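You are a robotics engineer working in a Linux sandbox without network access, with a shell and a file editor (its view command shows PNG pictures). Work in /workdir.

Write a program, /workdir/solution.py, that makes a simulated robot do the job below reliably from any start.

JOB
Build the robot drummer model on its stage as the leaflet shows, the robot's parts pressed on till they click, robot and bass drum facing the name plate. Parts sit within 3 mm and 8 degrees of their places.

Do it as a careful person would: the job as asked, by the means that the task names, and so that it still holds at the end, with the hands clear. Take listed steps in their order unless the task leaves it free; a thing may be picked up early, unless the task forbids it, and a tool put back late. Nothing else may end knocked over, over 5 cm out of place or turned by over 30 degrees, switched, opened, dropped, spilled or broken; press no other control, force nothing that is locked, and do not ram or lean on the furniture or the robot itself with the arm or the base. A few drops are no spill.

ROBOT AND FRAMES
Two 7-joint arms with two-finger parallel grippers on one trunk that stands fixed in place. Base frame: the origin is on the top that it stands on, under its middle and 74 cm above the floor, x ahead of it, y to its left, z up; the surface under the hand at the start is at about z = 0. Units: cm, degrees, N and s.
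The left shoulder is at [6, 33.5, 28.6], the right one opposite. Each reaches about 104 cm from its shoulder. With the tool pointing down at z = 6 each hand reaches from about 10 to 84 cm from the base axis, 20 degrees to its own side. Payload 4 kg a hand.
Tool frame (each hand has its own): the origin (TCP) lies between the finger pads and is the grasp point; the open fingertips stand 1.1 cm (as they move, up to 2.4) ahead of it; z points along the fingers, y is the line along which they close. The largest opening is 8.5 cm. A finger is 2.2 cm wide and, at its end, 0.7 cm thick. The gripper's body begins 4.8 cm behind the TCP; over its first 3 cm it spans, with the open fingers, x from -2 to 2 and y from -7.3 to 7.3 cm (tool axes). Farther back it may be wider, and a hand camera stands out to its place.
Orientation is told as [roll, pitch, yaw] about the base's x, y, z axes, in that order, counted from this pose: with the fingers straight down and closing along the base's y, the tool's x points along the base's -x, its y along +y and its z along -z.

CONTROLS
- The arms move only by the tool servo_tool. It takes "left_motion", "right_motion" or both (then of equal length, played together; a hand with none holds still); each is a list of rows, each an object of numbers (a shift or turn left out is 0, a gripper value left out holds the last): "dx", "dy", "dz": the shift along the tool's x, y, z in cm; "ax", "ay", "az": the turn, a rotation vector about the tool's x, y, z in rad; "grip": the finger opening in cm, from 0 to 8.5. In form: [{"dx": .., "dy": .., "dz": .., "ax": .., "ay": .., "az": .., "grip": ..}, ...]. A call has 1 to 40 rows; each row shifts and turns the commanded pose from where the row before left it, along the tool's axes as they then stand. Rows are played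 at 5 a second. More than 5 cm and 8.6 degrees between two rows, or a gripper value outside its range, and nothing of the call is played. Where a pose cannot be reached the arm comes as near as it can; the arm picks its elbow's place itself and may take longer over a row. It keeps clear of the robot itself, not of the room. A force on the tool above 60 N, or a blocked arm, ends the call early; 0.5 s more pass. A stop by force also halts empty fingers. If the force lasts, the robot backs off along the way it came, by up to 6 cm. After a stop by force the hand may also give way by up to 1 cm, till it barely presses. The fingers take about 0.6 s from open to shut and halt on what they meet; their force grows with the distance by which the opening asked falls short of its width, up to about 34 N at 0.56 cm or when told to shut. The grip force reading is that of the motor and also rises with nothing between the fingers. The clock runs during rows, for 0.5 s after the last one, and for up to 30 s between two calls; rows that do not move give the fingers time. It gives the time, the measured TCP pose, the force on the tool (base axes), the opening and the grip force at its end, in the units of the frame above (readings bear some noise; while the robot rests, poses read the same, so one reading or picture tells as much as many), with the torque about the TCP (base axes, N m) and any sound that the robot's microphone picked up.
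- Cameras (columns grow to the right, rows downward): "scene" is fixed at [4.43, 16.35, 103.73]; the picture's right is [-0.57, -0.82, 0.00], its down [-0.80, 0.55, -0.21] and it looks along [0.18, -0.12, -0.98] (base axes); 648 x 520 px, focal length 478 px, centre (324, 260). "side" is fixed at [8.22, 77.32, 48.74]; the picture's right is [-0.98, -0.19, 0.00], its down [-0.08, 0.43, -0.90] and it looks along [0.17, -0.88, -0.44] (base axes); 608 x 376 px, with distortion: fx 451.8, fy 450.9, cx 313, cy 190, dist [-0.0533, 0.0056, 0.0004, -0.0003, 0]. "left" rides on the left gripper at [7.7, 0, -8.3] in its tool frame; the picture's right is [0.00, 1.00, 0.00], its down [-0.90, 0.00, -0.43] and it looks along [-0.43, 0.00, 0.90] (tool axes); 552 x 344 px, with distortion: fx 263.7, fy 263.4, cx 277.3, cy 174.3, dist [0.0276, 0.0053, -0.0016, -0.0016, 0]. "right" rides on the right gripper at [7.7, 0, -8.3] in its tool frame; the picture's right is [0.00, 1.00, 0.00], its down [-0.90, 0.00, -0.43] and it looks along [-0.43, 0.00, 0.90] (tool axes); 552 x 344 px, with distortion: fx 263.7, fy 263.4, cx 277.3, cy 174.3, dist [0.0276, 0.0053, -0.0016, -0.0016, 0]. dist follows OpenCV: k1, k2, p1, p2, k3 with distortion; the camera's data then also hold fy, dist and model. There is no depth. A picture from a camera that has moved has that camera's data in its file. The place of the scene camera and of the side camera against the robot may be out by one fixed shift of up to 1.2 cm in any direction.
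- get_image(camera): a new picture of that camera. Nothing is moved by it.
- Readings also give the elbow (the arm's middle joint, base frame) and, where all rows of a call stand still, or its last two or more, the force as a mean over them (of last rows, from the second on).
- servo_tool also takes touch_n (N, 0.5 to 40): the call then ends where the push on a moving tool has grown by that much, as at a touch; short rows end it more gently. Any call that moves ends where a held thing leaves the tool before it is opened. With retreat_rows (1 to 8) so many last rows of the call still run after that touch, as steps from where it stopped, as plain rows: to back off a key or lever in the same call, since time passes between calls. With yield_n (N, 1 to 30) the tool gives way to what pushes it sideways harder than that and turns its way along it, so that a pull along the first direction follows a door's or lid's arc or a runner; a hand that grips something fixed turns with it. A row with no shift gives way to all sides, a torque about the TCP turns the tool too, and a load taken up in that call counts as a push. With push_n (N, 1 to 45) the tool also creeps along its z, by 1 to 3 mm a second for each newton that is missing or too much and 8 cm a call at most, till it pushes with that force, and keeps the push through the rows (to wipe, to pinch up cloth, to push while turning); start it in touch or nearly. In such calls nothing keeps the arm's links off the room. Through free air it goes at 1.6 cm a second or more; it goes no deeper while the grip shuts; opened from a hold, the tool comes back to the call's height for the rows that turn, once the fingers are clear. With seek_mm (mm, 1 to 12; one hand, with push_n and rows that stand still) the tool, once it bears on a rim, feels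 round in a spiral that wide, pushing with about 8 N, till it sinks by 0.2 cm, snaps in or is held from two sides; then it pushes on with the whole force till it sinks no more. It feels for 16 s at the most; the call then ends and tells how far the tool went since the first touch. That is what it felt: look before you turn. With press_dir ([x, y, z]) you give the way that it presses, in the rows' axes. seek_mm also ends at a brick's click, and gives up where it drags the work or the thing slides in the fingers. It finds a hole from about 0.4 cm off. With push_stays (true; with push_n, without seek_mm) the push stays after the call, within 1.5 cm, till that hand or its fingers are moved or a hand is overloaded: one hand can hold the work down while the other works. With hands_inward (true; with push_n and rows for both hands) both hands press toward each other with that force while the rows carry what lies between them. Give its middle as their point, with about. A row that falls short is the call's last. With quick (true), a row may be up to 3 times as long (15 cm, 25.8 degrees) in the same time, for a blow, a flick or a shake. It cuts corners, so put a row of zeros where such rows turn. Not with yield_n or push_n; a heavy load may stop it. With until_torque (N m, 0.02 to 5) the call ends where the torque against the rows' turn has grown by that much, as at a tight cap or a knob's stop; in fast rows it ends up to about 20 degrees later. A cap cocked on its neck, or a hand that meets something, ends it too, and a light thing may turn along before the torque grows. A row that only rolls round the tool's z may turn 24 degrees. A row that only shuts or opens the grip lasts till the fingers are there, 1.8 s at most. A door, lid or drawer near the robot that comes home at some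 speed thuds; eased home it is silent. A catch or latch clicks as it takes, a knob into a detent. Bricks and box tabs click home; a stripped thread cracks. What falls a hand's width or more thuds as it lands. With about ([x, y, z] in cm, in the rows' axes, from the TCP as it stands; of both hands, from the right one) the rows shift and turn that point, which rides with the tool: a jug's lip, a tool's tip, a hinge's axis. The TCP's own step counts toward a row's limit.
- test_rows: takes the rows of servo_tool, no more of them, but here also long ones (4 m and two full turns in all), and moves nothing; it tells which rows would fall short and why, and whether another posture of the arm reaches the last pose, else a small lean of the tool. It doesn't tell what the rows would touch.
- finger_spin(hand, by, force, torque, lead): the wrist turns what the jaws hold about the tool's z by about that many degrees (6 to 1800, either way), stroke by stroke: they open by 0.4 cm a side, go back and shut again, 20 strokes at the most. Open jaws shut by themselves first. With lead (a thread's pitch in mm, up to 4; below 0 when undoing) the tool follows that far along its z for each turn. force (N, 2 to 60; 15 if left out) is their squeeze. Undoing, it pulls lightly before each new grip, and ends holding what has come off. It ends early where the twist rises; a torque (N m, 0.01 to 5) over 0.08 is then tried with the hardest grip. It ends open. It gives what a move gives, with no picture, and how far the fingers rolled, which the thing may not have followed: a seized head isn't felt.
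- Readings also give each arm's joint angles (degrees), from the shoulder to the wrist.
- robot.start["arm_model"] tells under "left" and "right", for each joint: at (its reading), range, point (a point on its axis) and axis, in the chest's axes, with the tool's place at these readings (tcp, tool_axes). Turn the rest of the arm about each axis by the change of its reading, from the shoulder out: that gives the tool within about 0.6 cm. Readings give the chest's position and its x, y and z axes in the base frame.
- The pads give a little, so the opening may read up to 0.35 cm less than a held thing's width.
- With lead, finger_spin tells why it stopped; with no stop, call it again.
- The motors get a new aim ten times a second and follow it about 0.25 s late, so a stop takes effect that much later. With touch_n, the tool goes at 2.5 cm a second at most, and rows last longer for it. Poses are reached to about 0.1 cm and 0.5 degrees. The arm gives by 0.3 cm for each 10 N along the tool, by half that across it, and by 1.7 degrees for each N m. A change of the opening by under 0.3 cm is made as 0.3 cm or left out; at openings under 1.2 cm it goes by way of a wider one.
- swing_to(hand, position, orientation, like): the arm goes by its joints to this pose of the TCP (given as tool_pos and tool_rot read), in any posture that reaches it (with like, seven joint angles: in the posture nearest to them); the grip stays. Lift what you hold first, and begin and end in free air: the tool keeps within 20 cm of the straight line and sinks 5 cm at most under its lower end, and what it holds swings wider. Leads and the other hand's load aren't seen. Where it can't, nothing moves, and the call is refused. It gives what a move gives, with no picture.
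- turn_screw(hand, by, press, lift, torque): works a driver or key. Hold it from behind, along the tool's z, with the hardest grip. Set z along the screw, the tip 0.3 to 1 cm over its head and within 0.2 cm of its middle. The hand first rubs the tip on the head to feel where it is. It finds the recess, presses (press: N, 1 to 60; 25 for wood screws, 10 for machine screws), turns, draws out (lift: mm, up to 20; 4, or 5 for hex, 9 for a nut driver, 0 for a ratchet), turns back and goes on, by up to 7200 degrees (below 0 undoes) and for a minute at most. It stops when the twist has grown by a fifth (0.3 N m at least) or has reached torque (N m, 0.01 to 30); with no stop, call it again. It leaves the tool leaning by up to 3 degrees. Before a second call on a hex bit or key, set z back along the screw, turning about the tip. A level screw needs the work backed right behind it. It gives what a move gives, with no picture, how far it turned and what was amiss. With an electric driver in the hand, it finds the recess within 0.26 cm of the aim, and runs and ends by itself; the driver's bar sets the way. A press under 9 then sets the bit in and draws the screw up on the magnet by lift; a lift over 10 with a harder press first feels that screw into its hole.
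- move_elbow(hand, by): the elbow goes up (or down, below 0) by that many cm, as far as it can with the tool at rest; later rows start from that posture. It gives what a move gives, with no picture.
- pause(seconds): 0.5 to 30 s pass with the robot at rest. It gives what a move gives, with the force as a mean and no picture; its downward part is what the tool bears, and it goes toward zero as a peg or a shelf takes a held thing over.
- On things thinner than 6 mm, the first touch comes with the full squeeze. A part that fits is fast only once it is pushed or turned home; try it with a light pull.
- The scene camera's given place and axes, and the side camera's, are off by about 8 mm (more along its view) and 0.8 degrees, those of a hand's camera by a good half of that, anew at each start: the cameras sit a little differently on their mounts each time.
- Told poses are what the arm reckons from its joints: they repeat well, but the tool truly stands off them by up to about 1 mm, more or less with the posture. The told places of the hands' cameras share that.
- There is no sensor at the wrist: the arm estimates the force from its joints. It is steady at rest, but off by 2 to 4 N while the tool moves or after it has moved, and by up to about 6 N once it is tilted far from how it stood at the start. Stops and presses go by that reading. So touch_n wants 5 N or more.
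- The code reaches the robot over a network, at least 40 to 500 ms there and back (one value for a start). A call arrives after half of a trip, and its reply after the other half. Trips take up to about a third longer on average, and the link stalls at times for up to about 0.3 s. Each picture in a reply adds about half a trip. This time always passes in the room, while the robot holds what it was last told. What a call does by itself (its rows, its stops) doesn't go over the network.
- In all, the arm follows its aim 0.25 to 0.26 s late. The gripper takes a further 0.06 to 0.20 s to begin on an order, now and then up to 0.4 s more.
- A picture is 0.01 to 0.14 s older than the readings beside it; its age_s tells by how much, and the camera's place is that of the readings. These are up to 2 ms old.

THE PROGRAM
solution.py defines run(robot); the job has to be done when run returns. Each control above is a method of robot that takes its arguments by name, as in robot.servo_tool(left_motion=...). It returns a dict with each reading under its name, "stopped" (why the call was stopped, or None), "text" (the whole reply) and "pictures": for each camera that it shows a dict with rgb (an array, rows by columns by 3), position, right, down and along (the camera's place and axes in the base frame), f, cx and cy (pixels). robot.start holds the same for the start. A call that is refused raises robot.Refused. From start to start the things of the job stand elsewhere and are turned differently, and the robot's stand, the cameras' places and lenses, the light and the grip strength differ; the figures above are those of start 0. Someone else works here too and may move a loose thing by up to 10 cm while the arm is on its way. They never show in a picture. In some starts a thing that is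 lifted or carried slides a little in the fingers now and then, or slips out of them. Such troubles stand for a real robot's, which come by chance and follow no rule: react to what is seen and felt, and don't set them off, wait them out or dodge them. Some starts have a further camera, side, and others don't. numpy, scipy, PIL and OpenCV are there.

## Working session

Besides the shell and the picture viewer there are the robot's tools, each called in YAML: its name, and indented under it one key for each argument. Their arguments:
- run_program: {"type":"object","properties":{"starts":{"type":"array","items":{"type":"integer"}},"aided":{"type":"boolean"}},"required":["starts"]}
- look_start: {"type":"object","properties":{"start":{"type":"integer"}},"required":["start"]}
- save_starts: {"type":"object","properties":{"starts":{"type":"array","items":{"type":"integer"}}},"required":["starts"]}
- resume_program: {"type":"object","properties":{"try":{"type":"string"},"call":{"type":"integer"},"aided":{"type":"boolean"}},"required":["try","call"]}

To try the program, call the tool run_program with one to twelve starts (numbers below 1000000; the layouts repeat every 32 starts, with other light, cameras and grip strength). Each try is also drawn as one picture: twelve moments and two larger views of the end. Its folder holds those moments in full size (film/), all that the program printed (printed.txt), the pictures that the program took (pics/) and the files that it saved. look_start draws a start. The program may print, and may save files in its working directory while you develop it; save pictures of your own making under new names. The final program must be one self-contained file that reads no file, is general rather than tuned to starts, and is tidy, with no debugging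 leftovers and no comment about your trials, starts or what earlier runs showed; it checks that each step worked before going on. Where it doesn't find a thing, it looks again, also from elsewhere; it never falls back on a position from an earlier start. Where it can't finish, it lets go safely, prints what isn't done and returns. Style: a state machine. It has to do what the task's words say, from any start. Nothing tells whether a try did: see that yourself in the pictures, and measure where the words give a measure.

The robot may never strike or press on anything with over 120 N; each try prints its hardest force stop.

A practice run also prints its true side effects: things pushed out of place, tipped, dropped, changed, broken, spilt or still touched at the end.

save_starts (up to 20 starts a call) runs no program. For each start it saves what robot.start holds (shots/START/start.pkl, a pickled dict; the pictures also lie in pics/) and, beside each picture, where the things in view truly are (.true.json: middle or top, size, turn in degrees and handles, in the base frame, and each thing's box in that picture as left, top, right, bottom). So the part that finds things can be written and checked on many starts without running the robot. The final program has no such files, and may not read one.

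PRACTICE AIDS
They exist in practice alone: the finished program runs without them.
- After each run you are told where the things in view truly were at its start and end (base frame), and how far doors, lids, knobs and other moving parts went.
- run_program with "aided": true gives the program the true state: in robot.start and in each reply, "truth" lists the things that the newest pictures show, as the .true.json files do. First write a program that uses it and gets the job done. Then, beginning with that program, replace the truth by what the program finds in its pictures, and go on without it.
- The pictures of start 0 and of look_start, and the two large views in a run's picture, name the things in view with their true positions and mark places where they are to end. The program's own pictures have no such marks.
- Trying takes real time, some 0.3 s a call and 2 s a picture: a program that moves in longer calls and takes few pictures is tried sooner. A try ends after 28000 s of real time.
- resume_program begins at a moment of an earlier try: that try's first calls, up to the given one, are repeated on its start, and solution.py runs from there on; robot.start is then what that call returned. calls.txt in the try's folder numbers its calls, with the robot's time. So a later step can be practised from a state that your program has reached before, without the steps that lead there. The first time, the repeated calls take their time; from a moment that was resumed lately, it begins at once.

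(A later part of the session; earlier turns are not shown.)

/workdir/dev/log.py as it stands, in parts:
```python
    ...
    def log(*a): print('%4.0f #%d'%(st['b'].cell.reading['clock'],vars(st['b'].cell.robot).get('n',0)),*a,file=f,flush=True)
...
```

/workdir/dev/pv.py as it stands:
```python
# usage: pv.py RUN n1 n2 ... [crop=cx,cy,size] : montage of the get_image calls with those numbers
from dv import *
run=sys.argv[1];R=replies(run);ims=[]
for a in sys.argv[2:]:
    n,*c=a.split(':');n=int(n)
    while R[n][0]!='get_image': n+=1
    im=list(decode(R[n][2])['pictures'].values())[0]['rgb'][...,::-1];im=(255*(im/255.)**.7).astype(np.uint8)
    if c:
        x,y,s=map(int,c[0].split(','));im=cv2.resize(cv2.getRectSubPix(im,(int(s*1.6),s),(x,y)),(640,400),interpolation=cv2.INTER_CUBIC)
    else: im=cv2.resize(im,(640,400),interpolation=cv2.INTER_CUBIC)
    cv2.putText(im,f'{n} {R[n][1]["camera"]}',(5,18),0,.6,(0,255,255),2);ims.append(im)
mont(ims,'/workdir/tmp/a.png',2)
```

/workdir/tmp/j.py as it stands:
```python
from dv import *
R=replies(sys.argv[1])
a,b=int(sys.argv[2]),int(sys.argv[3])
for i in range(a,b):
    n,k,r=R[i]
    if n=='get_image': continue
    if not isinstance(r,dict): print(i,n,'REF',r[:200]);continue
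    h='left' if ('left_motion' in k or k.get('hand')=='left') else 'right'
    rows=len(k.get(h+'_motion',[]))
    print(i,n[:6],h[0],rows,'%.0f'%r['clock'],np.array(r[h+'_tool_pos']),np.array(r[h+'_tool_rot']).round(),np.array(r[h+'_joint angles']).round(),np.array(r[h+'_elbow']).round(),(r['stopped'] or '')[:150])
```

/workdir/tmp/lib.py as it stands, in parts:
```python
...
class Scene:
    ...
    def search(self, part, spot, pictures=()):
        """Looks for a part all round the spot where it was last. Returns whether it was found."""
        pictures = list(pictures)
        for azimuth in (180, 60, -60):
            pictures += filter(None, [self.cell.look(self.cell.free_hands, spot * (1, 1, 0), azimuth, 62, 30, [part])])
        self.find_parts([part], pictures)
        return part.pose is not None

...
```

run_program:
  starts: [10,12,14,16,17,18]

```text
start 10: the program ran to its end; ended at 1047 s after 490 calls; force stops 0; side effects: none; picture: runs/026_start10/film.png
truly, at the start (base frame, cm): model stage middle [37.3, -2.5, 2.2], turned -90.0 degrees; model bass drum middle [42.8, 17.5, 5.3], turned -90.0 degrees; small model tom middle [11.7, 26.1, 1.4], turned -139.0 degrees; large model tom middle [21.5, 33.2, 2.7], turned -36.0 degrees; model floor tom middle [43.3, 30.0, 3.5], turned -90.0 degrees; model snare drum middle [33.3, 23.5, 3.4], turned -90.0 degrees; model cymbal stand middle [33.3, 14.5, 6.3], turned -90.0 degrees; large model cymbal middle [14.8, 4.1, 0.8], turned -136.0 degrees; model cymbal stand middle [45.3, -19.5, 6.3], turned -90.0 degrees; small model cymbal middle [15.6, -12.6, 0.8], turned 26.0 degrees; seated robot legs middle [43.3, -35.5, 3.7], turned -90.0 degrees; robot torso middle [43.8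, -27.0, 3.6], turned -90.0 degrees; robot arm middle [18.8, -23.9, 1.5], turned 170.0 degrees; robot arm middle [28.2, -29.0, 2.4], turned -90.0 degrees; robot head middle [27.5, -43.1, 1.3], turned -170.0 degrees; drummer leaflet middle [62.3, -1.1, 13.3], turned -89.0 degrees
truly, at the end (base frame, cm): model stage middle [37.5, -2.2, 2.2], turned -89.0 degrees; model bass drum middle [32.4, -2.3, 6.9], turned -89.0 degrees; small model tom middle [32.4, -4.9, 11.7], turned -159.0 degrees; large model tom middle [32.3, 0.3, 12.1], turned -15.0 degrees; model floor tom middle [40.2, 4.4, 5.1], turned 30.0 degrees; model snare drum middle [40.4, -8.8, 5.0], turned 151.0 degrees; model cymbal stand middle [32.2, 7.5, 7.9], turned -109.0 degrees; large model cymbal middle [32.2, 7.5, 13.1], turned -116.0 degrees; model cymbal stand middle [32.5, -12.1, 7.9], turned -109.0 degrees; small model cymbal middle [32.5, -12.0, 13.1], turned -14.0 degrees; seated robot legs middle [41.9, -2.1, 5.3], turned -89.0 degrees; robot torso middle [43.3, -2.1, 9.8], turned -89.0 degrees; robot arm middle [40.7, 1.0, 11.0], turned -89.0 degrees; robot arm middle [40.8, -5.4, 11.0], turned -89.0 degrees; robot head middle [43.3, -2.1, 12.8], turned -89.0 degrees; teal band t-shirt middle [37.8, 56.9, 3.6], its own corners (two of the hem, then the upper outer ends) [[37.3, 64.8, 0.5], [38.1, 57.6, 0.5], [27.9, 52.0, 0.5], [45.4, 62.4, 0.5]], the middle of its top edge [35.4, 48.5, 0.9], 21% lying open
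truly, parts that move: cooler swing button slides from 0 (shut) to 1 (open) mm: -0 at the start, -0 to -0 on the way, -0 at the end
The drummer is built.
clock 1047 setbacks 0

start 12: the program ran to its end; ended at 1133 s after 516 calls; force stops 0; side effects: none; picture: runs/026_start12/film.png
truly, at the start (base frame, cm): model stage middle [37.3, -2.5, 2.2], turned -90.0 degrees; model bass drum middle [42.8, 17.5, 5.3], turned -90.0 degrees; small model tom middle [14.2, 12.3, 1.4], turned 15.0 degrees; large model tom middle [19.2, 31.8, 2.7], turned 151.0 degrees; model floor tom middle [43.3, 30.0, 3.5], turned -90.0 degrees; model snare drum middle [11.3, 23.5, 2.5], turned -129.0 degrees; model cymbal stand middle [33.3, 14.5, 6.3], turned -90.0 degrees; large model cymbal middle [22.9, 6.0, 1.7], turned -90.0 degrees; model cymbal stand middle [45.3, -19.5, 6.3], turned -90.0 degrees; small model cymbal middle [17.6, -11.2, 1.4], turned -29.0 degrees; seated robot legs middle [43.3, -35.5, 3.7], turned -90.0 degrees; robot torso middle [43.8, -27.0, 3.6], turned -90.0 degrees; robot arm middle [15.4, -24.6, 0.6], turned -58.0 degrees; robot arm middle [28.2, -29.0, 2.4], turned -90.0 degrees; robot head middle [28.3, -36.5, 2.2], turned -90.0 degrees; drummer leaflet middle [62.5, -2.9, 13.3], turned -92.0 degrees
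truly, at the end (base frame, cm): model stage middle [37.5, -2.5, 2.2], turned -90.0 degrees; model bass drum middle [32.3, -2.5, 6.9], turned -90.0 degrees; small model tom middle [32.3, -5.1, 11.7], turned 35.0 degrees; large model tom middle [32.3, 0.1, 12.1], turned -167.0 degrees; model floor tom middle [40.3, 4.1, 5.1], turned 71.0 degrees; model snare drum middle [40.3, -9.1, 5.0], turned -169.0 degrees; model cymbal stand middle [32.3, 7.3, 7.9], turned -30.0 degrees; large model cymbal middle [32.3, 7.2, 13.1], turned -30.0 degrees; model cymbal stand middle [32.3, -12.3, 7.9], turned -90.0 degrees; small model cymbal middle [32.3, -12.3, 13.1], turned -48.0 degrees; seated robot legs middle [41.8, -2.5, 5.3], turned -90.0 degrees; robot torso middle [43.3, -2.5, 9.8], turned -90.0 degrees; robot arm middle [40.6, 0.7, 11.0], turned -90.0 degrees; robot arm middle [40.7, -5.7, 11.0], turned -90.0 degrees; robot head middle [43.3, -2.5, 12.8], turned -90.0 degrees; teal band t-shirt middle [37.8, 56.9, 3.6], its own corners (two of the hem, then the upper outer ends) [[37.3, 64.8, 0.5], [38.1, 57.6, 0.5], [27.9, 52.0, 0.5], [45.4, 62.4, 0.5]], the middle of its top edge [35.4, 48.5, 0.9], 21% lying open
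The drummer is built.
clock 1133 setbacks 0

start 14: the program ran to its end; ended at 1937 s after 794 calls; force stops 0; side effects: none; picture: runs/026_start14/film.png
truly, at the start (base frame, cm): model stage middle [37.3, -2.5, 2.2], turned -90.0 degrees; model bass drum middle [42.8, 17.5, 5.3], turned -90.0 degrees; small model tom middle [13.8, 4.0, 1.4], turned -123.0 degrees; large model tom middle [24.5, 40.6, 2.0], turned 179.0 degrees; model floor tom middle [43.3, 30.0, 3.5], turned -90.0 degrees; model snare drum middle [33.3, 23.5, 3.4], turned -90.0 degrees; model cymbal stand middle [33.3, 14.5, 6.3], turned -90.0 degrees; large model cymbal middle [20.6, 21.5, 1.7], turned 56.0 degrees; model cymbal stand middle [45.3, -19.5, 6.3], turned -90.0 degrees; small model cymbal middle [13.1, -7.0, 0.8], turned 16.0 degrees; seated robot legs middle [43.4, -35.5, 3.7], turned -90.0 degrees; robot torso middle [43.8, -27.0, 3.6], turned -90.0 degrees; robot arm middle [28.2, -21.5, 2.4], turned -90.0 degrees; robot arm middle [28.2, -29.0, 2.4], turned -90.0 degrees; robot head middle [21.0, -29.3, 2.2], turned -10.0 degrees; drummer leaflet middle [63.3, -4.4, 13.3], turned -89.0 degrees
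truly, at the end (base frame, cm): model stage middle [37.5, -2.3, 2.2], turned -89.0 degrees; model bass drum middle [32.3, -2.3, 6.9], turned -91.0 degrees; small model tom middle [32.3, -5.0, 11.7], turned -3.0 degrees; large model tom middle [32.4, 0.3, 12.1], turned 155.0 degrees; model floor tom middle [40.3, 4.3, 5.1], turned 50.0 degrees; model snare drum middle [40.4, -8.9, 5.0], turned 150.0 degrees; model cymbal stand middle [32.1, 8.0, 8.0], turned 20.0 degrees; large model cymbal middle [33.0, 4.2, 3.3], turned 85.0 degrees; model cymbal stand middle [32.4, -12.1, 7.9], turned -85.0 degrees; small model cymbal middle [32.5, -12.1, 13.1], turned -4.0 degrees; seated robot legs middle [41.9, -2.2, 5.3], turned -89.0 degrees; robot torso middle [43.3, -2.2, 9.8], turned -90.0 degrees; robot arm middle [40.7, 1.0, 11.0], turned -90.0 degrees; robot arm middle [40.7, -5.4, 11.0], turned -90.0 degrees; robot head middle [43.3, -2.2, 12.8], turned -90.0 degrees; teal band t-shirt middle [37.7, 56.9, 3.6], its own corners (two of the hem, then the upper outer ends) [[37.3, 64.8, 0.5], [38.1, 57.6, 0.5], [27.9, 52.0, 0.5], [45.4, 62.4, 0.5]], the middle of its top edge [35.4, 48.5, 0.9], 21% lying open
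PICK, small cymbal's stand: the fingers met something on the way
CHECK, large cymbal: it does not sit in its place
SHOVE, large cymbal: there is no way to grip it
PICK, large cymbal: the fingers did not close on it
CHECK, large cymbal: it does not sit in its place
SHOVE, large cymbal: there is no way to grip it
SHOVE, large cymbal: there is no way to grip it
SHOVE, large cymbal: there is no way to grip it
SHOVE, large cymbal: there is no way to grip it
SHOVE, large cymbal: there is no way to grip it
SHOVE, large cymbal: there is no way to grip it
CHECK, large cymbal's stand: it does not sit in its place
Not done: large cymbal
clock 1937 setbacks 12

start 16: the program ran to its end; ended at 1130 s after 564 calls; force stops 0; side effects: none; picture: runs/026_start16/film.png
truly, at the start (base frame, cm): model stage middle [37.3, -2.5, 2.2], turned -90.0 degrees; model bass drum middle [42.8, 17.5, 5.3], turned -90.0 degrees; small model tom middle [13.0, 6.0, 1.4], turned -83.0 degrees; large model tom middle [21.8, 34.1, 2.7], turned -146.0 degrees; model floor tom middle [43.3, 30.0, 3.5], turned -90.0 degrees; model snare drum middle [5.6, 9.1, 2.5], turned 168.0 degrees; model cymbal stand middle [49.6, 2.3, 6.3], turned -175.0 degrees; large model cymbal middle [20.0, 2.0, 1.7], turned 113.0 degrees; model cymbal stand middle [45.3, -19.5, 6.3], turned -90.0 degrees; small model cymbal middle [19.2, -14.4, 1.7], turned -69.0 degrees; seated robot legs middle [43.4, -35.5, 3.7], turned -90.0 degrees; robot torso middle [43.8, -27.0, 3.6], turned -90.0 degrees; robot arm middle [28.2, -21.5, 2.4], turned -90.0 degrees; robot arm middle [31.6, -43.7, 0.6], turned 10.0 degrees; robot head middle [19.3, -24.6, 2.2], turned 55.0 degrees; green project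 board middle [34.3, -2.5, 0.5], turned -90.0 degrees
truly, at the end (base frame, cm): model stage middle [38.3, -9.4, 2.1], turned -106.0 degrees; model bass drum middle [33.3, -7.9, 6.8], turned -106.0 degrees; small model tom middle [32.6, -10.4, 11.6], turned 180.0 degrees; large model tom middle [34.1, -5.4, 12.0], turned -143.0 degrees; model floor tom middle [42.8, -3.8, 5.1], turned 35.0 degrees; model snare drum middle [39.1, -16.5, 4.9], turned -167.0 degrees; model cymbal stand middle [36.0, 1.5, 7.9], turned 150.0 degrees; large model cymbal middle [36.1, 1.5, 13.1], turned 153.0 degrees; model cymbal stand middle [30.5, -17.3, 7.9], turned -92.0 degrees; small model cymbal middle [30.6, -17.3, 13.1], turned -69.0 degrees; seated robot legs middle [42.4, -10.6, 5.3], turned -106.0 degrees; robot torso middle [43.8, -11.0, 9.8], turned -106.0 degrees; robot arm middle [42.2, -7.2, 11.0], turned -106.0 degrees; robot arm middle [40.5, -13.4, 11.0], turned -106.0 degrees; robot head middle [43.9, -11.0, 12.9], turned -100.0 degrees; teal band t-shirt middle [37.7, 56.9, 3.6], its own corners (two of the hem, then the upper outer ends) [[37.3, 64.8, 0.5], [38.1, 57.6, 0.5], [27.9, 52.0, 0.5], [45.4, 62.4, 0.5]], the middle of its top edge [35.4, 48.5, 0.9], 21% lying open
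truly, parts that move: cooler speed button slides from 0 (shut) to 1 (open) mm: -0 at the start, -0 to -0 on the way, -0 at the end; cooler swing button slides from 0 (shut) to 1 (open) mm: -0 at the start, -0 to -0 on the way, -0 at the end
PICK, large cymbal's stand: the fingers met something on the way
PICK, small cymbal's stand: it is not where it was
The drummer is built.
clock 1130 setbacks 2

start 17: the program ran to its end; ended at 952 s after 507 calls; force stops 0; side effects: none; picture: runs/026_start17/film.png
truly, at the start (base frame, cm): model stage middle [37.3, -2.5, 2.2], turned -90.0 degrees; model bass drum middle [42.8, 17.5, 5.3], turned -90.0 degrees; small model tom middle [12.7, 24.9, 1.4], turned -148.0 degrees; large model tom middle [22.4, 34.2, 2.7], turned -34.0 degrees; model floor tom middle [43.3, 30.0, 3.5], turned -90.0 degrees; model snare drum middle [21.7, 25.0, 3.4], turned -156.0 degrees; model cymbal stand middle [33.3, 14.5, 6.3], turned -90.0 degrees; large model cymbal middle [13.1, 7.7, 0.8], turned 27.0 degrees; model cymbal stand middle [45.3, -19.5, 6.3], turned -90.0 degrees; small model cymbal middle [12.3, -1.8, 0.8], turned 132.0 degrees; seated robot legs middle [43.3, -35.5, 3.7], turned -90.0 degrees; robot torso middle [43.8, -27.0, 3.6], turned -90.0 degrees; robot arm middle [19.6, -28.8, 1.5], turned 142.0 degrees; robot arm middle [28.2, -29.0, 2.4], turned -90.0 degrees; robot head middle [31.9, -43.1, 1.7], turned 8.0 degrees; green project board middle [34.3, -2.5, 0.5], turned -90.0 degrees
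truly, at the end (base frame, cm): model stage middle [31.7, -3.6, 2.1], turned -90.0 degrees; model bass drum middle [26.5, -3.6, 6.8], turned -90.0 degrees; small model tom middle [26.5, -6.2, 11.6], turned -147.0 degrees; large model tom middle [26.5, -1.0, 12.0], turned -14.0 degrees; model floor tom middle [34.5, 3.0, 5.1], turned -50.0 degrees; model snare drum middle [34.5, -10.2, 4.9], turned -177.0 degrees; model cymbal stand middle [26.5, 6.2, 7.9], turned -110.0 degrees; large model cymbal middle [26.5, 6.2, 13.1], turned 66.0 degrees; model cymbal stand middle [26.5, -13.4, 7.9], turned -70.0 degrees; small model cymbal middle [26.5, -13.4, 13.1], turned 132.0 degrees; seated robot legs middle [36.0, -3.6, 5.3], turned -90.0 degrees; robot torso middle [37.5, -3.6, 9.8], turned -90.0 degrees; robot arm middle [34.9, -0.4, 11.0], turned -90.0 degrees; robot arm middle [34.9, -6.8, 11.0], turned -90.0 degrees; robot head middle [37.5, -3.6, 12.8], turned -89.0 degrees; teal band t-shirt middle [37.8, 56.9, 3.6], its own corners (two of the hem, then the upper outer ends) [[37.3, 64.8, 0.5], [38.1, 57.6, 0.5], [27.9, 52.0, 0.5], [45.4, 62.4, 0.5]], the middle of its top edge [35.4, 48.5, 0.9], 21% lying open
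truly, parts that move: cooler cool button slides from 0 (shut) to 1 (open) mm: -0 at the start, -0 to -0 on the way, -0 at the end; cooler swing button slides from 0 (shut) to 1 (open) mm: -0 at the start, -0 to -0 on the way, -0 at the end
LINE_UP, legs: its seat is not where it was
The drummer is built.
clock 952 setbacks 1

start 18: the program ran to its end; ended at 1284 s after 590 calls; force stops 0; side effects: none; picture: runs/026_start18/film.png
truly, at the start (base frame, cm): model stage middle [37.3, -2.5, 2.2], turned -90.0 degrees; model bass drum middle [42.8, 17.5, 5.3], turned -90.0 degrees; small model tom middle [19.1, 11.8, 2.3], turned 126.0 degrees; large model tom middle [17.8, 34.3, 1.8], turned 82.0 degrees; model floor tom middle [43.3, 30.0, 3.5], turned -90.0 degrees; model snare drum middle [19.4, 23.6, 3.4], turned -22.0 degrees; model cymbal stand middle [33.3, 14.5, 6.3], turned -90.0 degrees; large model cymbal middle [11.8, 7.4, 0.8], turned 85.0 degrees; model cymbal stand middle [45.3, -19.5, 6.3], turned -90.0 degrees; small model cymbal middle [16.3, -13.3, 0.8], turned -75.0 degrees; seated robot legs middle [43.4, -35.5, 3.7], turned -90.0 degrees; robot torso middle [43.8, -27.0, 3.6], turned -90.0 degrees; robot arm middle [24.0, -40.1, 1.5], turned -86.0 degrees; robot arm middle [21.4, -26.8, 1.5], turned 51.0 degrees; robot head middle [28.3, -36.5, 2.2], turned -90.0 degrees; green project board middle [34.3, -2.5, 0.5], turned -90.0 degrees
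truly, at the end (base frame, cm): model stage middle [37.4, -2.5, 2.2], turned -90.0 degrees; model bass drum middle [32.2, -2.5, 6.9], turned -90.0 degrees; small model tom middle [32.2, -5.1, 11.7], turned -92.0 degrees; large model tom middle [32.2, 0.1, 12.1], turned 123.0 degrees; model floor tom middle [40.2, 4.1, 5.1], turned 55.0 degrees; model snare drum middle [40.2, -9.1, 5.0], turned -62.0 degrees; model cymbal stand middle [32.2, 7.3, 7.9], turned -30.0 degrees; large model cymbal middle [32.2, 7.3, 13.1], turned 125.0 degrees; model cymbal stand middle [32.1, -12.2, 7.9], turned -70.0 degrees; small model cymbal middle [32.2, -12.2, 13.1], turned -94.0 degrees; seated robot legs middle [41.7, -2.5, 5.3], turned -90.0 degrees; robot torso middle [43.2, -2.5, 9.8], turned -90.0 degrees; robot arm middle [40.6, -5.7, 11.0], turned -90.0 degrees; robot arm middle [40.6, 0.7, 11.0], turned -90.0 degrees; robot head middle [43.2, -2.5, 12.8], turned -90.0 degrees; teal band t-shirt middle [37.7, 56.9, 3.6], its own corners (two of the hem, then the upper outer ends) [[37.3, 64.8, 0.5], [38.1, 57.6, 0.5], [27.9, 52.0, 0.5], [45.4, 62.4, 0.5]], the middle of its top edge [35.4, 48.5, 0.9], 21% lying open
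truly, parts that move: seventh cooler louvre turns from 0 (shut) to 35 (open) degrees: 0 at the start, 0 to 0 on the way, 0 at the end
PICK, small cymbal's stand: it is not where it was
The drummer is built.
clock 1283 setbacks 1
```

```bash
cd /workdir; python3 dev/sm.py '026_start14' '026_start16' | cut -c1-400; grep -n "measure" runs/026_start16/log.txt | awk '{print}' | grep -v "stage \[ *-\?0\.[0-2][0-9]* *-\?0\.[0-2]* " | head -0; python3 - <<'E'
import re
for r in ('14','16','10'):
  for l in open(f'/workdir/runs/026_start{r}/log.txt'):
    m=re.search(r'stage \[(.*?)\]',l)
    if m and 'measure' in l:
        v=[abs(float(x)) for x in m.group(1).split()]
        if max(v[:2])>.25 or v[2]>.7: print(r,l[:170].rstrip())
E
```

```text
== 026_start14
   0 #0 : SURVEY
 109 #46 legs: f P(r 3.60/3.60 t10) c L.. S h0.15 p28*>0.04 k
 197 #73 torso: f P(r 2.79/2.85 t1) c L.. S h0.14 p28*>-0.02 k
 250 #98 right arm: f P(r 1.19/1.20 t10) c L.. S h0.14 p8>0.10 k pr p28* k
 316 #133 left arm: f P(r 1.19/1.20 t20) c L.. S h0.12 p8>0.05 k pr p28* k
 368 #165 head: fii P(r 2.58/2.65 t30) c L.. S h0.67 p12>0.42 p28*>0.00 k
 446 #202 snare dru: f P(l 4.35/4.40 t15) c~ L.. S p8>-0.03 k
 508 #228 floor tom: f P(l 4.56/4.60 t15) c L.. S h-0.03 p8>-0.05 k
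 574 #255 bass drum: f P(l 4.01/4.00 t1) c L.. S h0.14 p8>0.12 k
 625 #280 large tom: f P(l 1.87/2.00 t39) c PASS(r 4.01/4.00 t71) c L.. S p8>-0.06 k
 711 #318 small tom: f P(l 2.99/3.00 t14) c L.. S p8>-0.04 k
 760 #343 large cymstand: f P(l 1.16/1.20 t15) c L.. S h0.03 p8>0.03 k
 814 #369 small cymstand: f P !! the fingers met something on the way#376  fi P(r 1.19/1.20 t0) c L.. S h0.06 p8>0.05 k
 919 #410 large cym: f P(l 1.29/1.30 t30) c L.. S p8>-1.04 k !! it does not sit in its place#445  fii P~~~~~~~~~~~~~~ SHOVE~~~~~~ !! there is no way to grip it#457  f~~ii P !! the fingers did not close on it#471  SURVEY f P(l-lean 1.33/1.30 t13) c L.. S p8>-1.23 k !! it does not sit in its place#548  fii P SHOVE !! there is no way to grip it#554  fi P SHOVE fii P SHOVE !! there is no way to grip i
1638 #685 small cym: f P~(r 1.29/1.30 t15) c L.. S h-0.07 p8>-0.07 k
1697 #709 : REVIEW
1723 #718 large cymstand: k !! it does not sit in its place#729  fiiii P(r 2.75/2.80 t6) c PASS(l 1.16/1.20 t63) c L.. S h0.23 p8>0.22 k
1859 #775 : REVIEW FINISH
1937 #794 12 233.31: END
== 026_start16
   0 #0 : SURVEY
  91 #46 legs: f P(r 3.59/3.60 t10) c L.. S h0.13 p28*>-0.02 k
 167 #71 torso: fiii P(r 2.81/2.85 t0) c L.. S h0.53 p12>0.10 p28*>-0.00 k
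 249 #109 right arm: f P(r 1.21/1.20 t10) c L.. S h0.83 L.. S h0.13 p8>0.12 k pr p28* k
 317 #157 left arm: fii P(r-lean 1.72/1.55 t11) c PASS(l 1.21/1.20 t62) c L.. S h0.14 p8>0.12 k pr p28* k
 492 #235 head: f P(r 2.61/2.65 t30) c L.. S h0.65 p12>0.50 p28*>-0.00 k
 530 #260 snare dru: f P(r 4.37/4.40 t1) c L.. S h0.00 p8>-0.02 k
 578 #286 floor tom: f P(l 4.52/4.60 t15) c L.. S h0.86 p12>0.85 L.. S h-0.01 p8>-0.03 k
 645 #324 bass drum: f P(l 4.02/4.00 t2) c L.. S h0.11 p8>0.08 k
 698 #352 large tom: f P(l 4.06/4.00 t30) c L.. S h-0.06 p8>-0.08 k
 734 #376 small tom: f P(r 2.92/3.00 t1) c L.. S h-0.01 p8>-0.03 k
 788 #405 large cymstand: f P !! the fingers met something on the way#414  fi P(l 1.17/1.20 t15) c L.. S h0.00 p8>-0.02 k
 891 #453 small cymstand: f P !! it is not where it was#458  fiii P(r 1.21/1.20 t15) c L.. S h0.03 p8>0.03 k
1001 #500 large cym: f P(l 1.29/1.30 t16) c L.. S p8>-0.08 k
1052 #526 small cym: f P(r 1.29/1.30 t15) c L.. S h-0.08 p8>-0.09 k
1096 #551 : REVIEW FINISH
1130 #564 2 110.320: END
10  378 #173    measure 2 [0.7  0.71 0.56] stage [-0.31  0.16  0.86] [-0.02 -0.01  0.19  4.66  1.78 -0.56] [-0.02  0.   -0.    0.2  -0.08  0.76]
```

View /workdir/runs/026_start16/film.png

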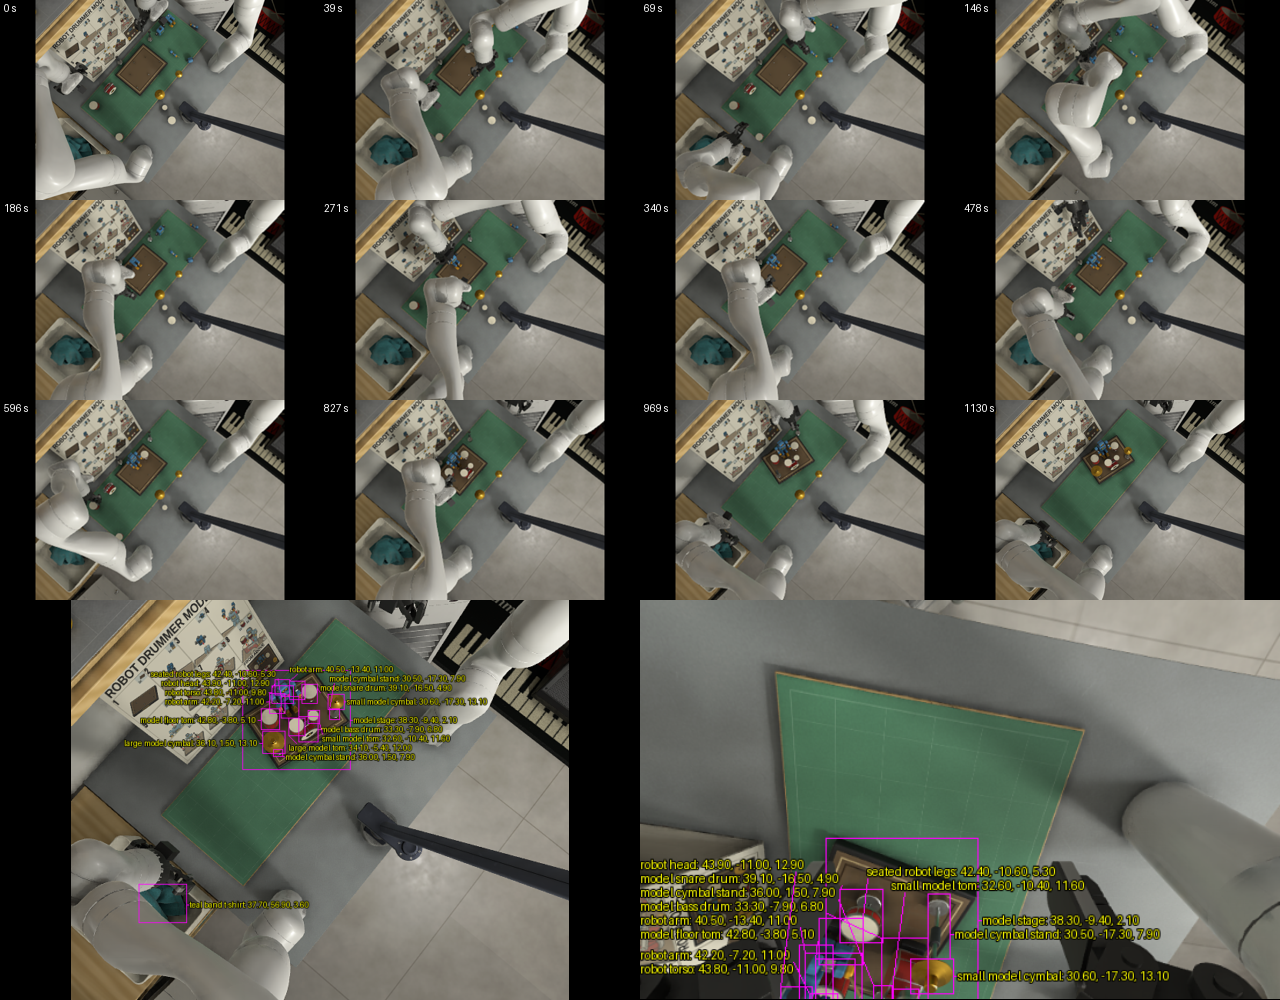

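```bash
cd /workdir && awk '/#405 /,/#440 /' runs/026_start16/log.txt | cut -c1-200 | head -24; dev/py tmp/j.py 026_start16 402 432 | cut -c1-260; dev/py dev/pv.py 026_start16 404 405 410 412 416 417
```

```text
 788 #405    measure 2 [0.83 0.49 0.57] stage [-0.03  0.02  0.01] [-0.01 -0.01 -0.01 -0.02  0.66 -0.  ] [0.02 0.05 0.03 0.03 0.09 0.49]
 788 #405 FIND large cymbal's stand right
 788 #405 PICK large cymbal's stand right
 809 #412    refine True 0.28 [ 0.    0.02 -0.04 -0.42 -0.36  0.  ]
 811 #413    stop left row 2 (l [50.    2.22 12.56] [0.7 0.1 3.4] 
 812 #414    stop left row 3 (l [50.08  2.17 12.7 ] [-0.6  1.   4.4] 
 812 #414   !! the fingers met something on the way
 812 #414 RECOVER large cymbal's stand left
 813 #415    stop left row 3 (left hand): the held thing left the tool; the commanded pose is now the measured on [49.93  2.3  14.86] [-0.1  0.1  0. ] 
 813 #417    measure 2 [0.5] stage [ 0.    0.   -0.12]
 813 #417 FIND large cymbal's stand left
 832 #424    confirm large cymbal's stand True 0.44 True [ 49.37   2.58   0.8    0.03  -0.2  -97.89]
 832 #424 PICK large cymbal's stand left
 844 #428    refine True 0.33 [ 0.07  0.06  0.06  0.14 -0.06 -0.  ]
 849 #431    grip left at [49.42  2.5   0.86] g [-0.26  0.15  6.61] [ 0.22 -0.13 -0.97] w 1.17/1.20 tilt 15
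 851 #432 CARRY large cymbal's stand left
 851 #433    load True 0.20 [0.04 0.03 0.06 0.29 0.91 0.1 ]
 877 #438    watch [-18.19   4.88   7.75] own [-4.36 -2.72 20.21]
 877 #438 LINE_UP large cymbal's stand left
 877 #440    load True 0.27 [ 0.09  0.02 -0.15 -0.18 -0.76 -0.01]
402 servo_ r 1 786 [32.21 -5.21 13.73] [  0.   1. 118.] [ 64.  24.  23. 113. -12.  45. -97.] [ 14. -18.  67.] 
403 servo_ r 5 788 [32.24 -5.19 19.08] [  0.   1. 118.] [  66.   19.   24.  109.   -8.   55. -100.] [ 12. -21.  68.] 
406 servo_ r 9 793 [ 35.34 -31.25  23.09] [  0.   0. 104.] [ 39.   3.  38. 119.  -2.  58. -76.] [  9. -32.  71.] 
407 swing_ r 0 796 [ 35.46 -31.23  23.19] [ -0.   0. 105.] [  8.   4.   5. 118.  -0.  58. -78.] [  9. -33.  71.] 
408 servo_ r 5 798 [ 31.93 -37.98  24.06] [  0.  -0. 100.] [  0.  -1.  12. 121.   0.  60. -69.] [  5. -34.  71.] 
409 servo_ l 29 805 [46.06 -2.88 17.43] [  -2.    6. -179.] [ 68.  40.  41.  83. -22.  63. -26.] [17.  8. 61.] 
410 move_e l 0 806 [46.09 -2.86 17.47] [  -2.    6. -179.] [ 57.  36.  21.  83.  -8.  60. -38.] [20. 12. 62.] 
411 servo_ l 11 809 [49.71  2.22 13.26] [   0.   -0. -148.] [ 49.  41.  24.  83. -18.  60. -53.] [25. 12. 60.] 
413 servo_ l 3 811 [50.    2.22 12.56] [   1.    0. -148.] [ 48.  41.  24.  84. -19.  58. -52.] [25. 13. 60.] stopped in row 2 (left hand): the force on the tool changed by as much as was asked; the commanded pose now lies on the row's line, as far along as th
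414 servo_ l 15 812 [50.08  2.17 12.7 ] [   1.    0. -148.] [ 48.  41.  24.  84. -19.  58. -52.] [25. 13. 60.] stopped in row 3 (left hand): the force on the tool changed by as much as was asked; the commanded pose now lies on the row's line, as far along as t
415 servo_ l 6 813 [49.93  2.3  14.86] [   1.   -0. -148.] [ 48.  40.  24.  82. -18.  61. -53.] [24. 13. 61.] stopped in row 3 (left hand): the held thing left the tool; the commanded pose is now the measured one
418 servo_ l 24 820 [52.23  2.63 16.35] [ -6. -10.  49.] [ 31.  36. -12.  85.  21.  55.  79.] [28. 20. 62.] 
419 swing_ l 0 821 [52.26  2.63 16.38] [ -6. -10.  49.] [38. 36. -1. 85. 13. 53. 86.] [26. 18. 63.] 
420 servo_ l 10 824 [48.22  1.93 13.88] [  0. -10.  12.] [ 34.  35. -11.  92.  20.  49. 112.] [26. 20. 63.] 
422 servo_ l 10 827 [31.96 14.   23.95] [ -0.   0. -10.] [ 15.   8. -23. 112.   3.  61. 150.] [11. 32. 70.] 
423 servo_ r 17 832 [47.26 -5.5  11.19] [-14.  -7. 161.] [ 18.  36. -10.  99. -14.  41. -35.] [ 29. -26.  63.] 
425 servo_ r 15 838 [ 31.94 -25.95  23.97] [  -0.    0. -170.] [ 12.  -0.  -3. 120.  -0.  60.  -5.] [  6. -34.  71.] 
426 servo_ l 5 840 [36.88 11.6  16.49] [ 8. 10. 18.] [ 23.  28. -15. 100.   5.  65. 124.] [25. 26. 66.] 
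427 servo_ l 14 844 [50.41  3.99 12.72] [ 0. 15. 52.] [ 19.  43. -10.  81. -10.  60. 107.] [33. 24. 60.] 
429 servo_ l 2 846 [49.9   3.24  9.84] [ 0. 15. 52.] [ 19.  45. -10.  83.  -9.  56. 106.] [34. 24. 58.] 
430 servo_ l 8 848 [49.53  2.77  7.39] [ 0. 15. 52.] [ 20.  47. -11.  84.  -9.  53. 106.] [35. 23. 57.] 
431 servo_ l 1 849 [49.54  2.78  7.42] [-0. 15. 52.] [ 20.  47. -11.  85.  -9.  52. 107.] [35. 23. 58.] 
```

```bash
cd /workdir; ls runs | tail -12; wc -l dev/src/*.py; python3 dev/sm.py '026_start14'
```

```text
024_start13
024_start21
024_start24
024_start25
024_start9
025_start9
026_start10
026_start12
026_start14
026_start16
026_start17
026_start18
   263 dev/src/10_base.py
    35 dev/src/20_models.py
    91 dev/src/21_parts.py
   145 dev/src/22_kit.py
   186 dev/src/30_vision.py
   132 dev/src/35_search.py
   424 dev/src/40_motion.py
   282 dev/src/50_scene.py
   140 dev/src/60_plans.py
   306 dev/src/70_builder.py
  2004 total
== 026_start14
   0 #0 : SURVEY
 109 #46 legs: f P(r 3.60/3.60 t10) c L.. S h0.15 p28*>0.04 k
 197 #73 torso: f P(r 2.79/2.85 t1) c L.. S h0.14 p28*>-0.02 k
 250 #98 right arm: f P(r 1.19/1.20 t10) c L.. S h0.14 p8>0.10 k pr p28* k
 316 #133 left arm: f P(r 1.19/1.20 t20) c L.. S h0.12 p8>0.05 k pr p28* k
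 368 #165 head: fii P(r 2.58/2.65 t30) c L.. S h0.67 p12>0.42 p28*>0.00 k
 446 #202 snare dru: f P(l 4.35/4.40 t15) c~ L.. S p8>-0.03 k
 508 #228 floor tom: f P(l 4.56/4.60 t15) c L.. S h-0.03 p8>-0.05 k
 574 #255 bass drum: f P(l 4.01/4.00 t1) c L.. S h0.14 p8>0.12 k
 625 #280 large tom: f P(l 1.87/2.00 t39) c PASS(r 4.01/4.00 t71) c L.. S p8>-0.06 k
 711 #318 small tom: f P(l 2.99/3.00 t14) c L.. S p8>-0.04 k
 760 #343 large cymstand: f P(l 1.16/1.20 t15) c L.. S h0.03 p8>0.03 k
 814 #369 small cymstand: f P !! the fingers met something on the way#376  fi P(r 1.19/1.20 t0) c L.. S h0.06 p8>0.05 k
 919 #410 large cym: f P(l 1.29/1.30 t30) c L.. S p8>-1.04 k !! it does not sit in its place#445  fii P~~~~~~~~~~~~~~ SHOVE~~~~~~ !! there is no way to grip it#457  f~~ii P !! the fingers did not close on it#471  SURVEY f P(l-lean 1.33/1.30 t13) c L.. S p8>-1.23 k !! it does not sit in its place#548  fii P SHOVE !! there is no way to grip it#554  fi P SHOVE fii P SHOVE !! there is no way to grip it#569  SURVEY f P SHOVE !! there is no way to grip it#611  fi P SHOVE fii P SHOVE !! there is no way to grip it#630  fi P SHOVE !! there is no way to grip it#636  SURVEY f P SHOVE !! there is no way to grip it#683 
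1638 #685 small cym: f P~(r 1.29/1.30 t15) c L.. S h-0.07 p8>-0.07 k
1697 #709 : REVIEW
1723 #718 large cymstand: k !! it does not sit in its place#729  fiiii P(r 2.75/2.80 t6) c PASS(l 1.16/1.20 t63) c L.. S h0.23 p8>0.22 k
1859 #775 : REVIEW FINISH
1937 #794 12 233.31: END
```

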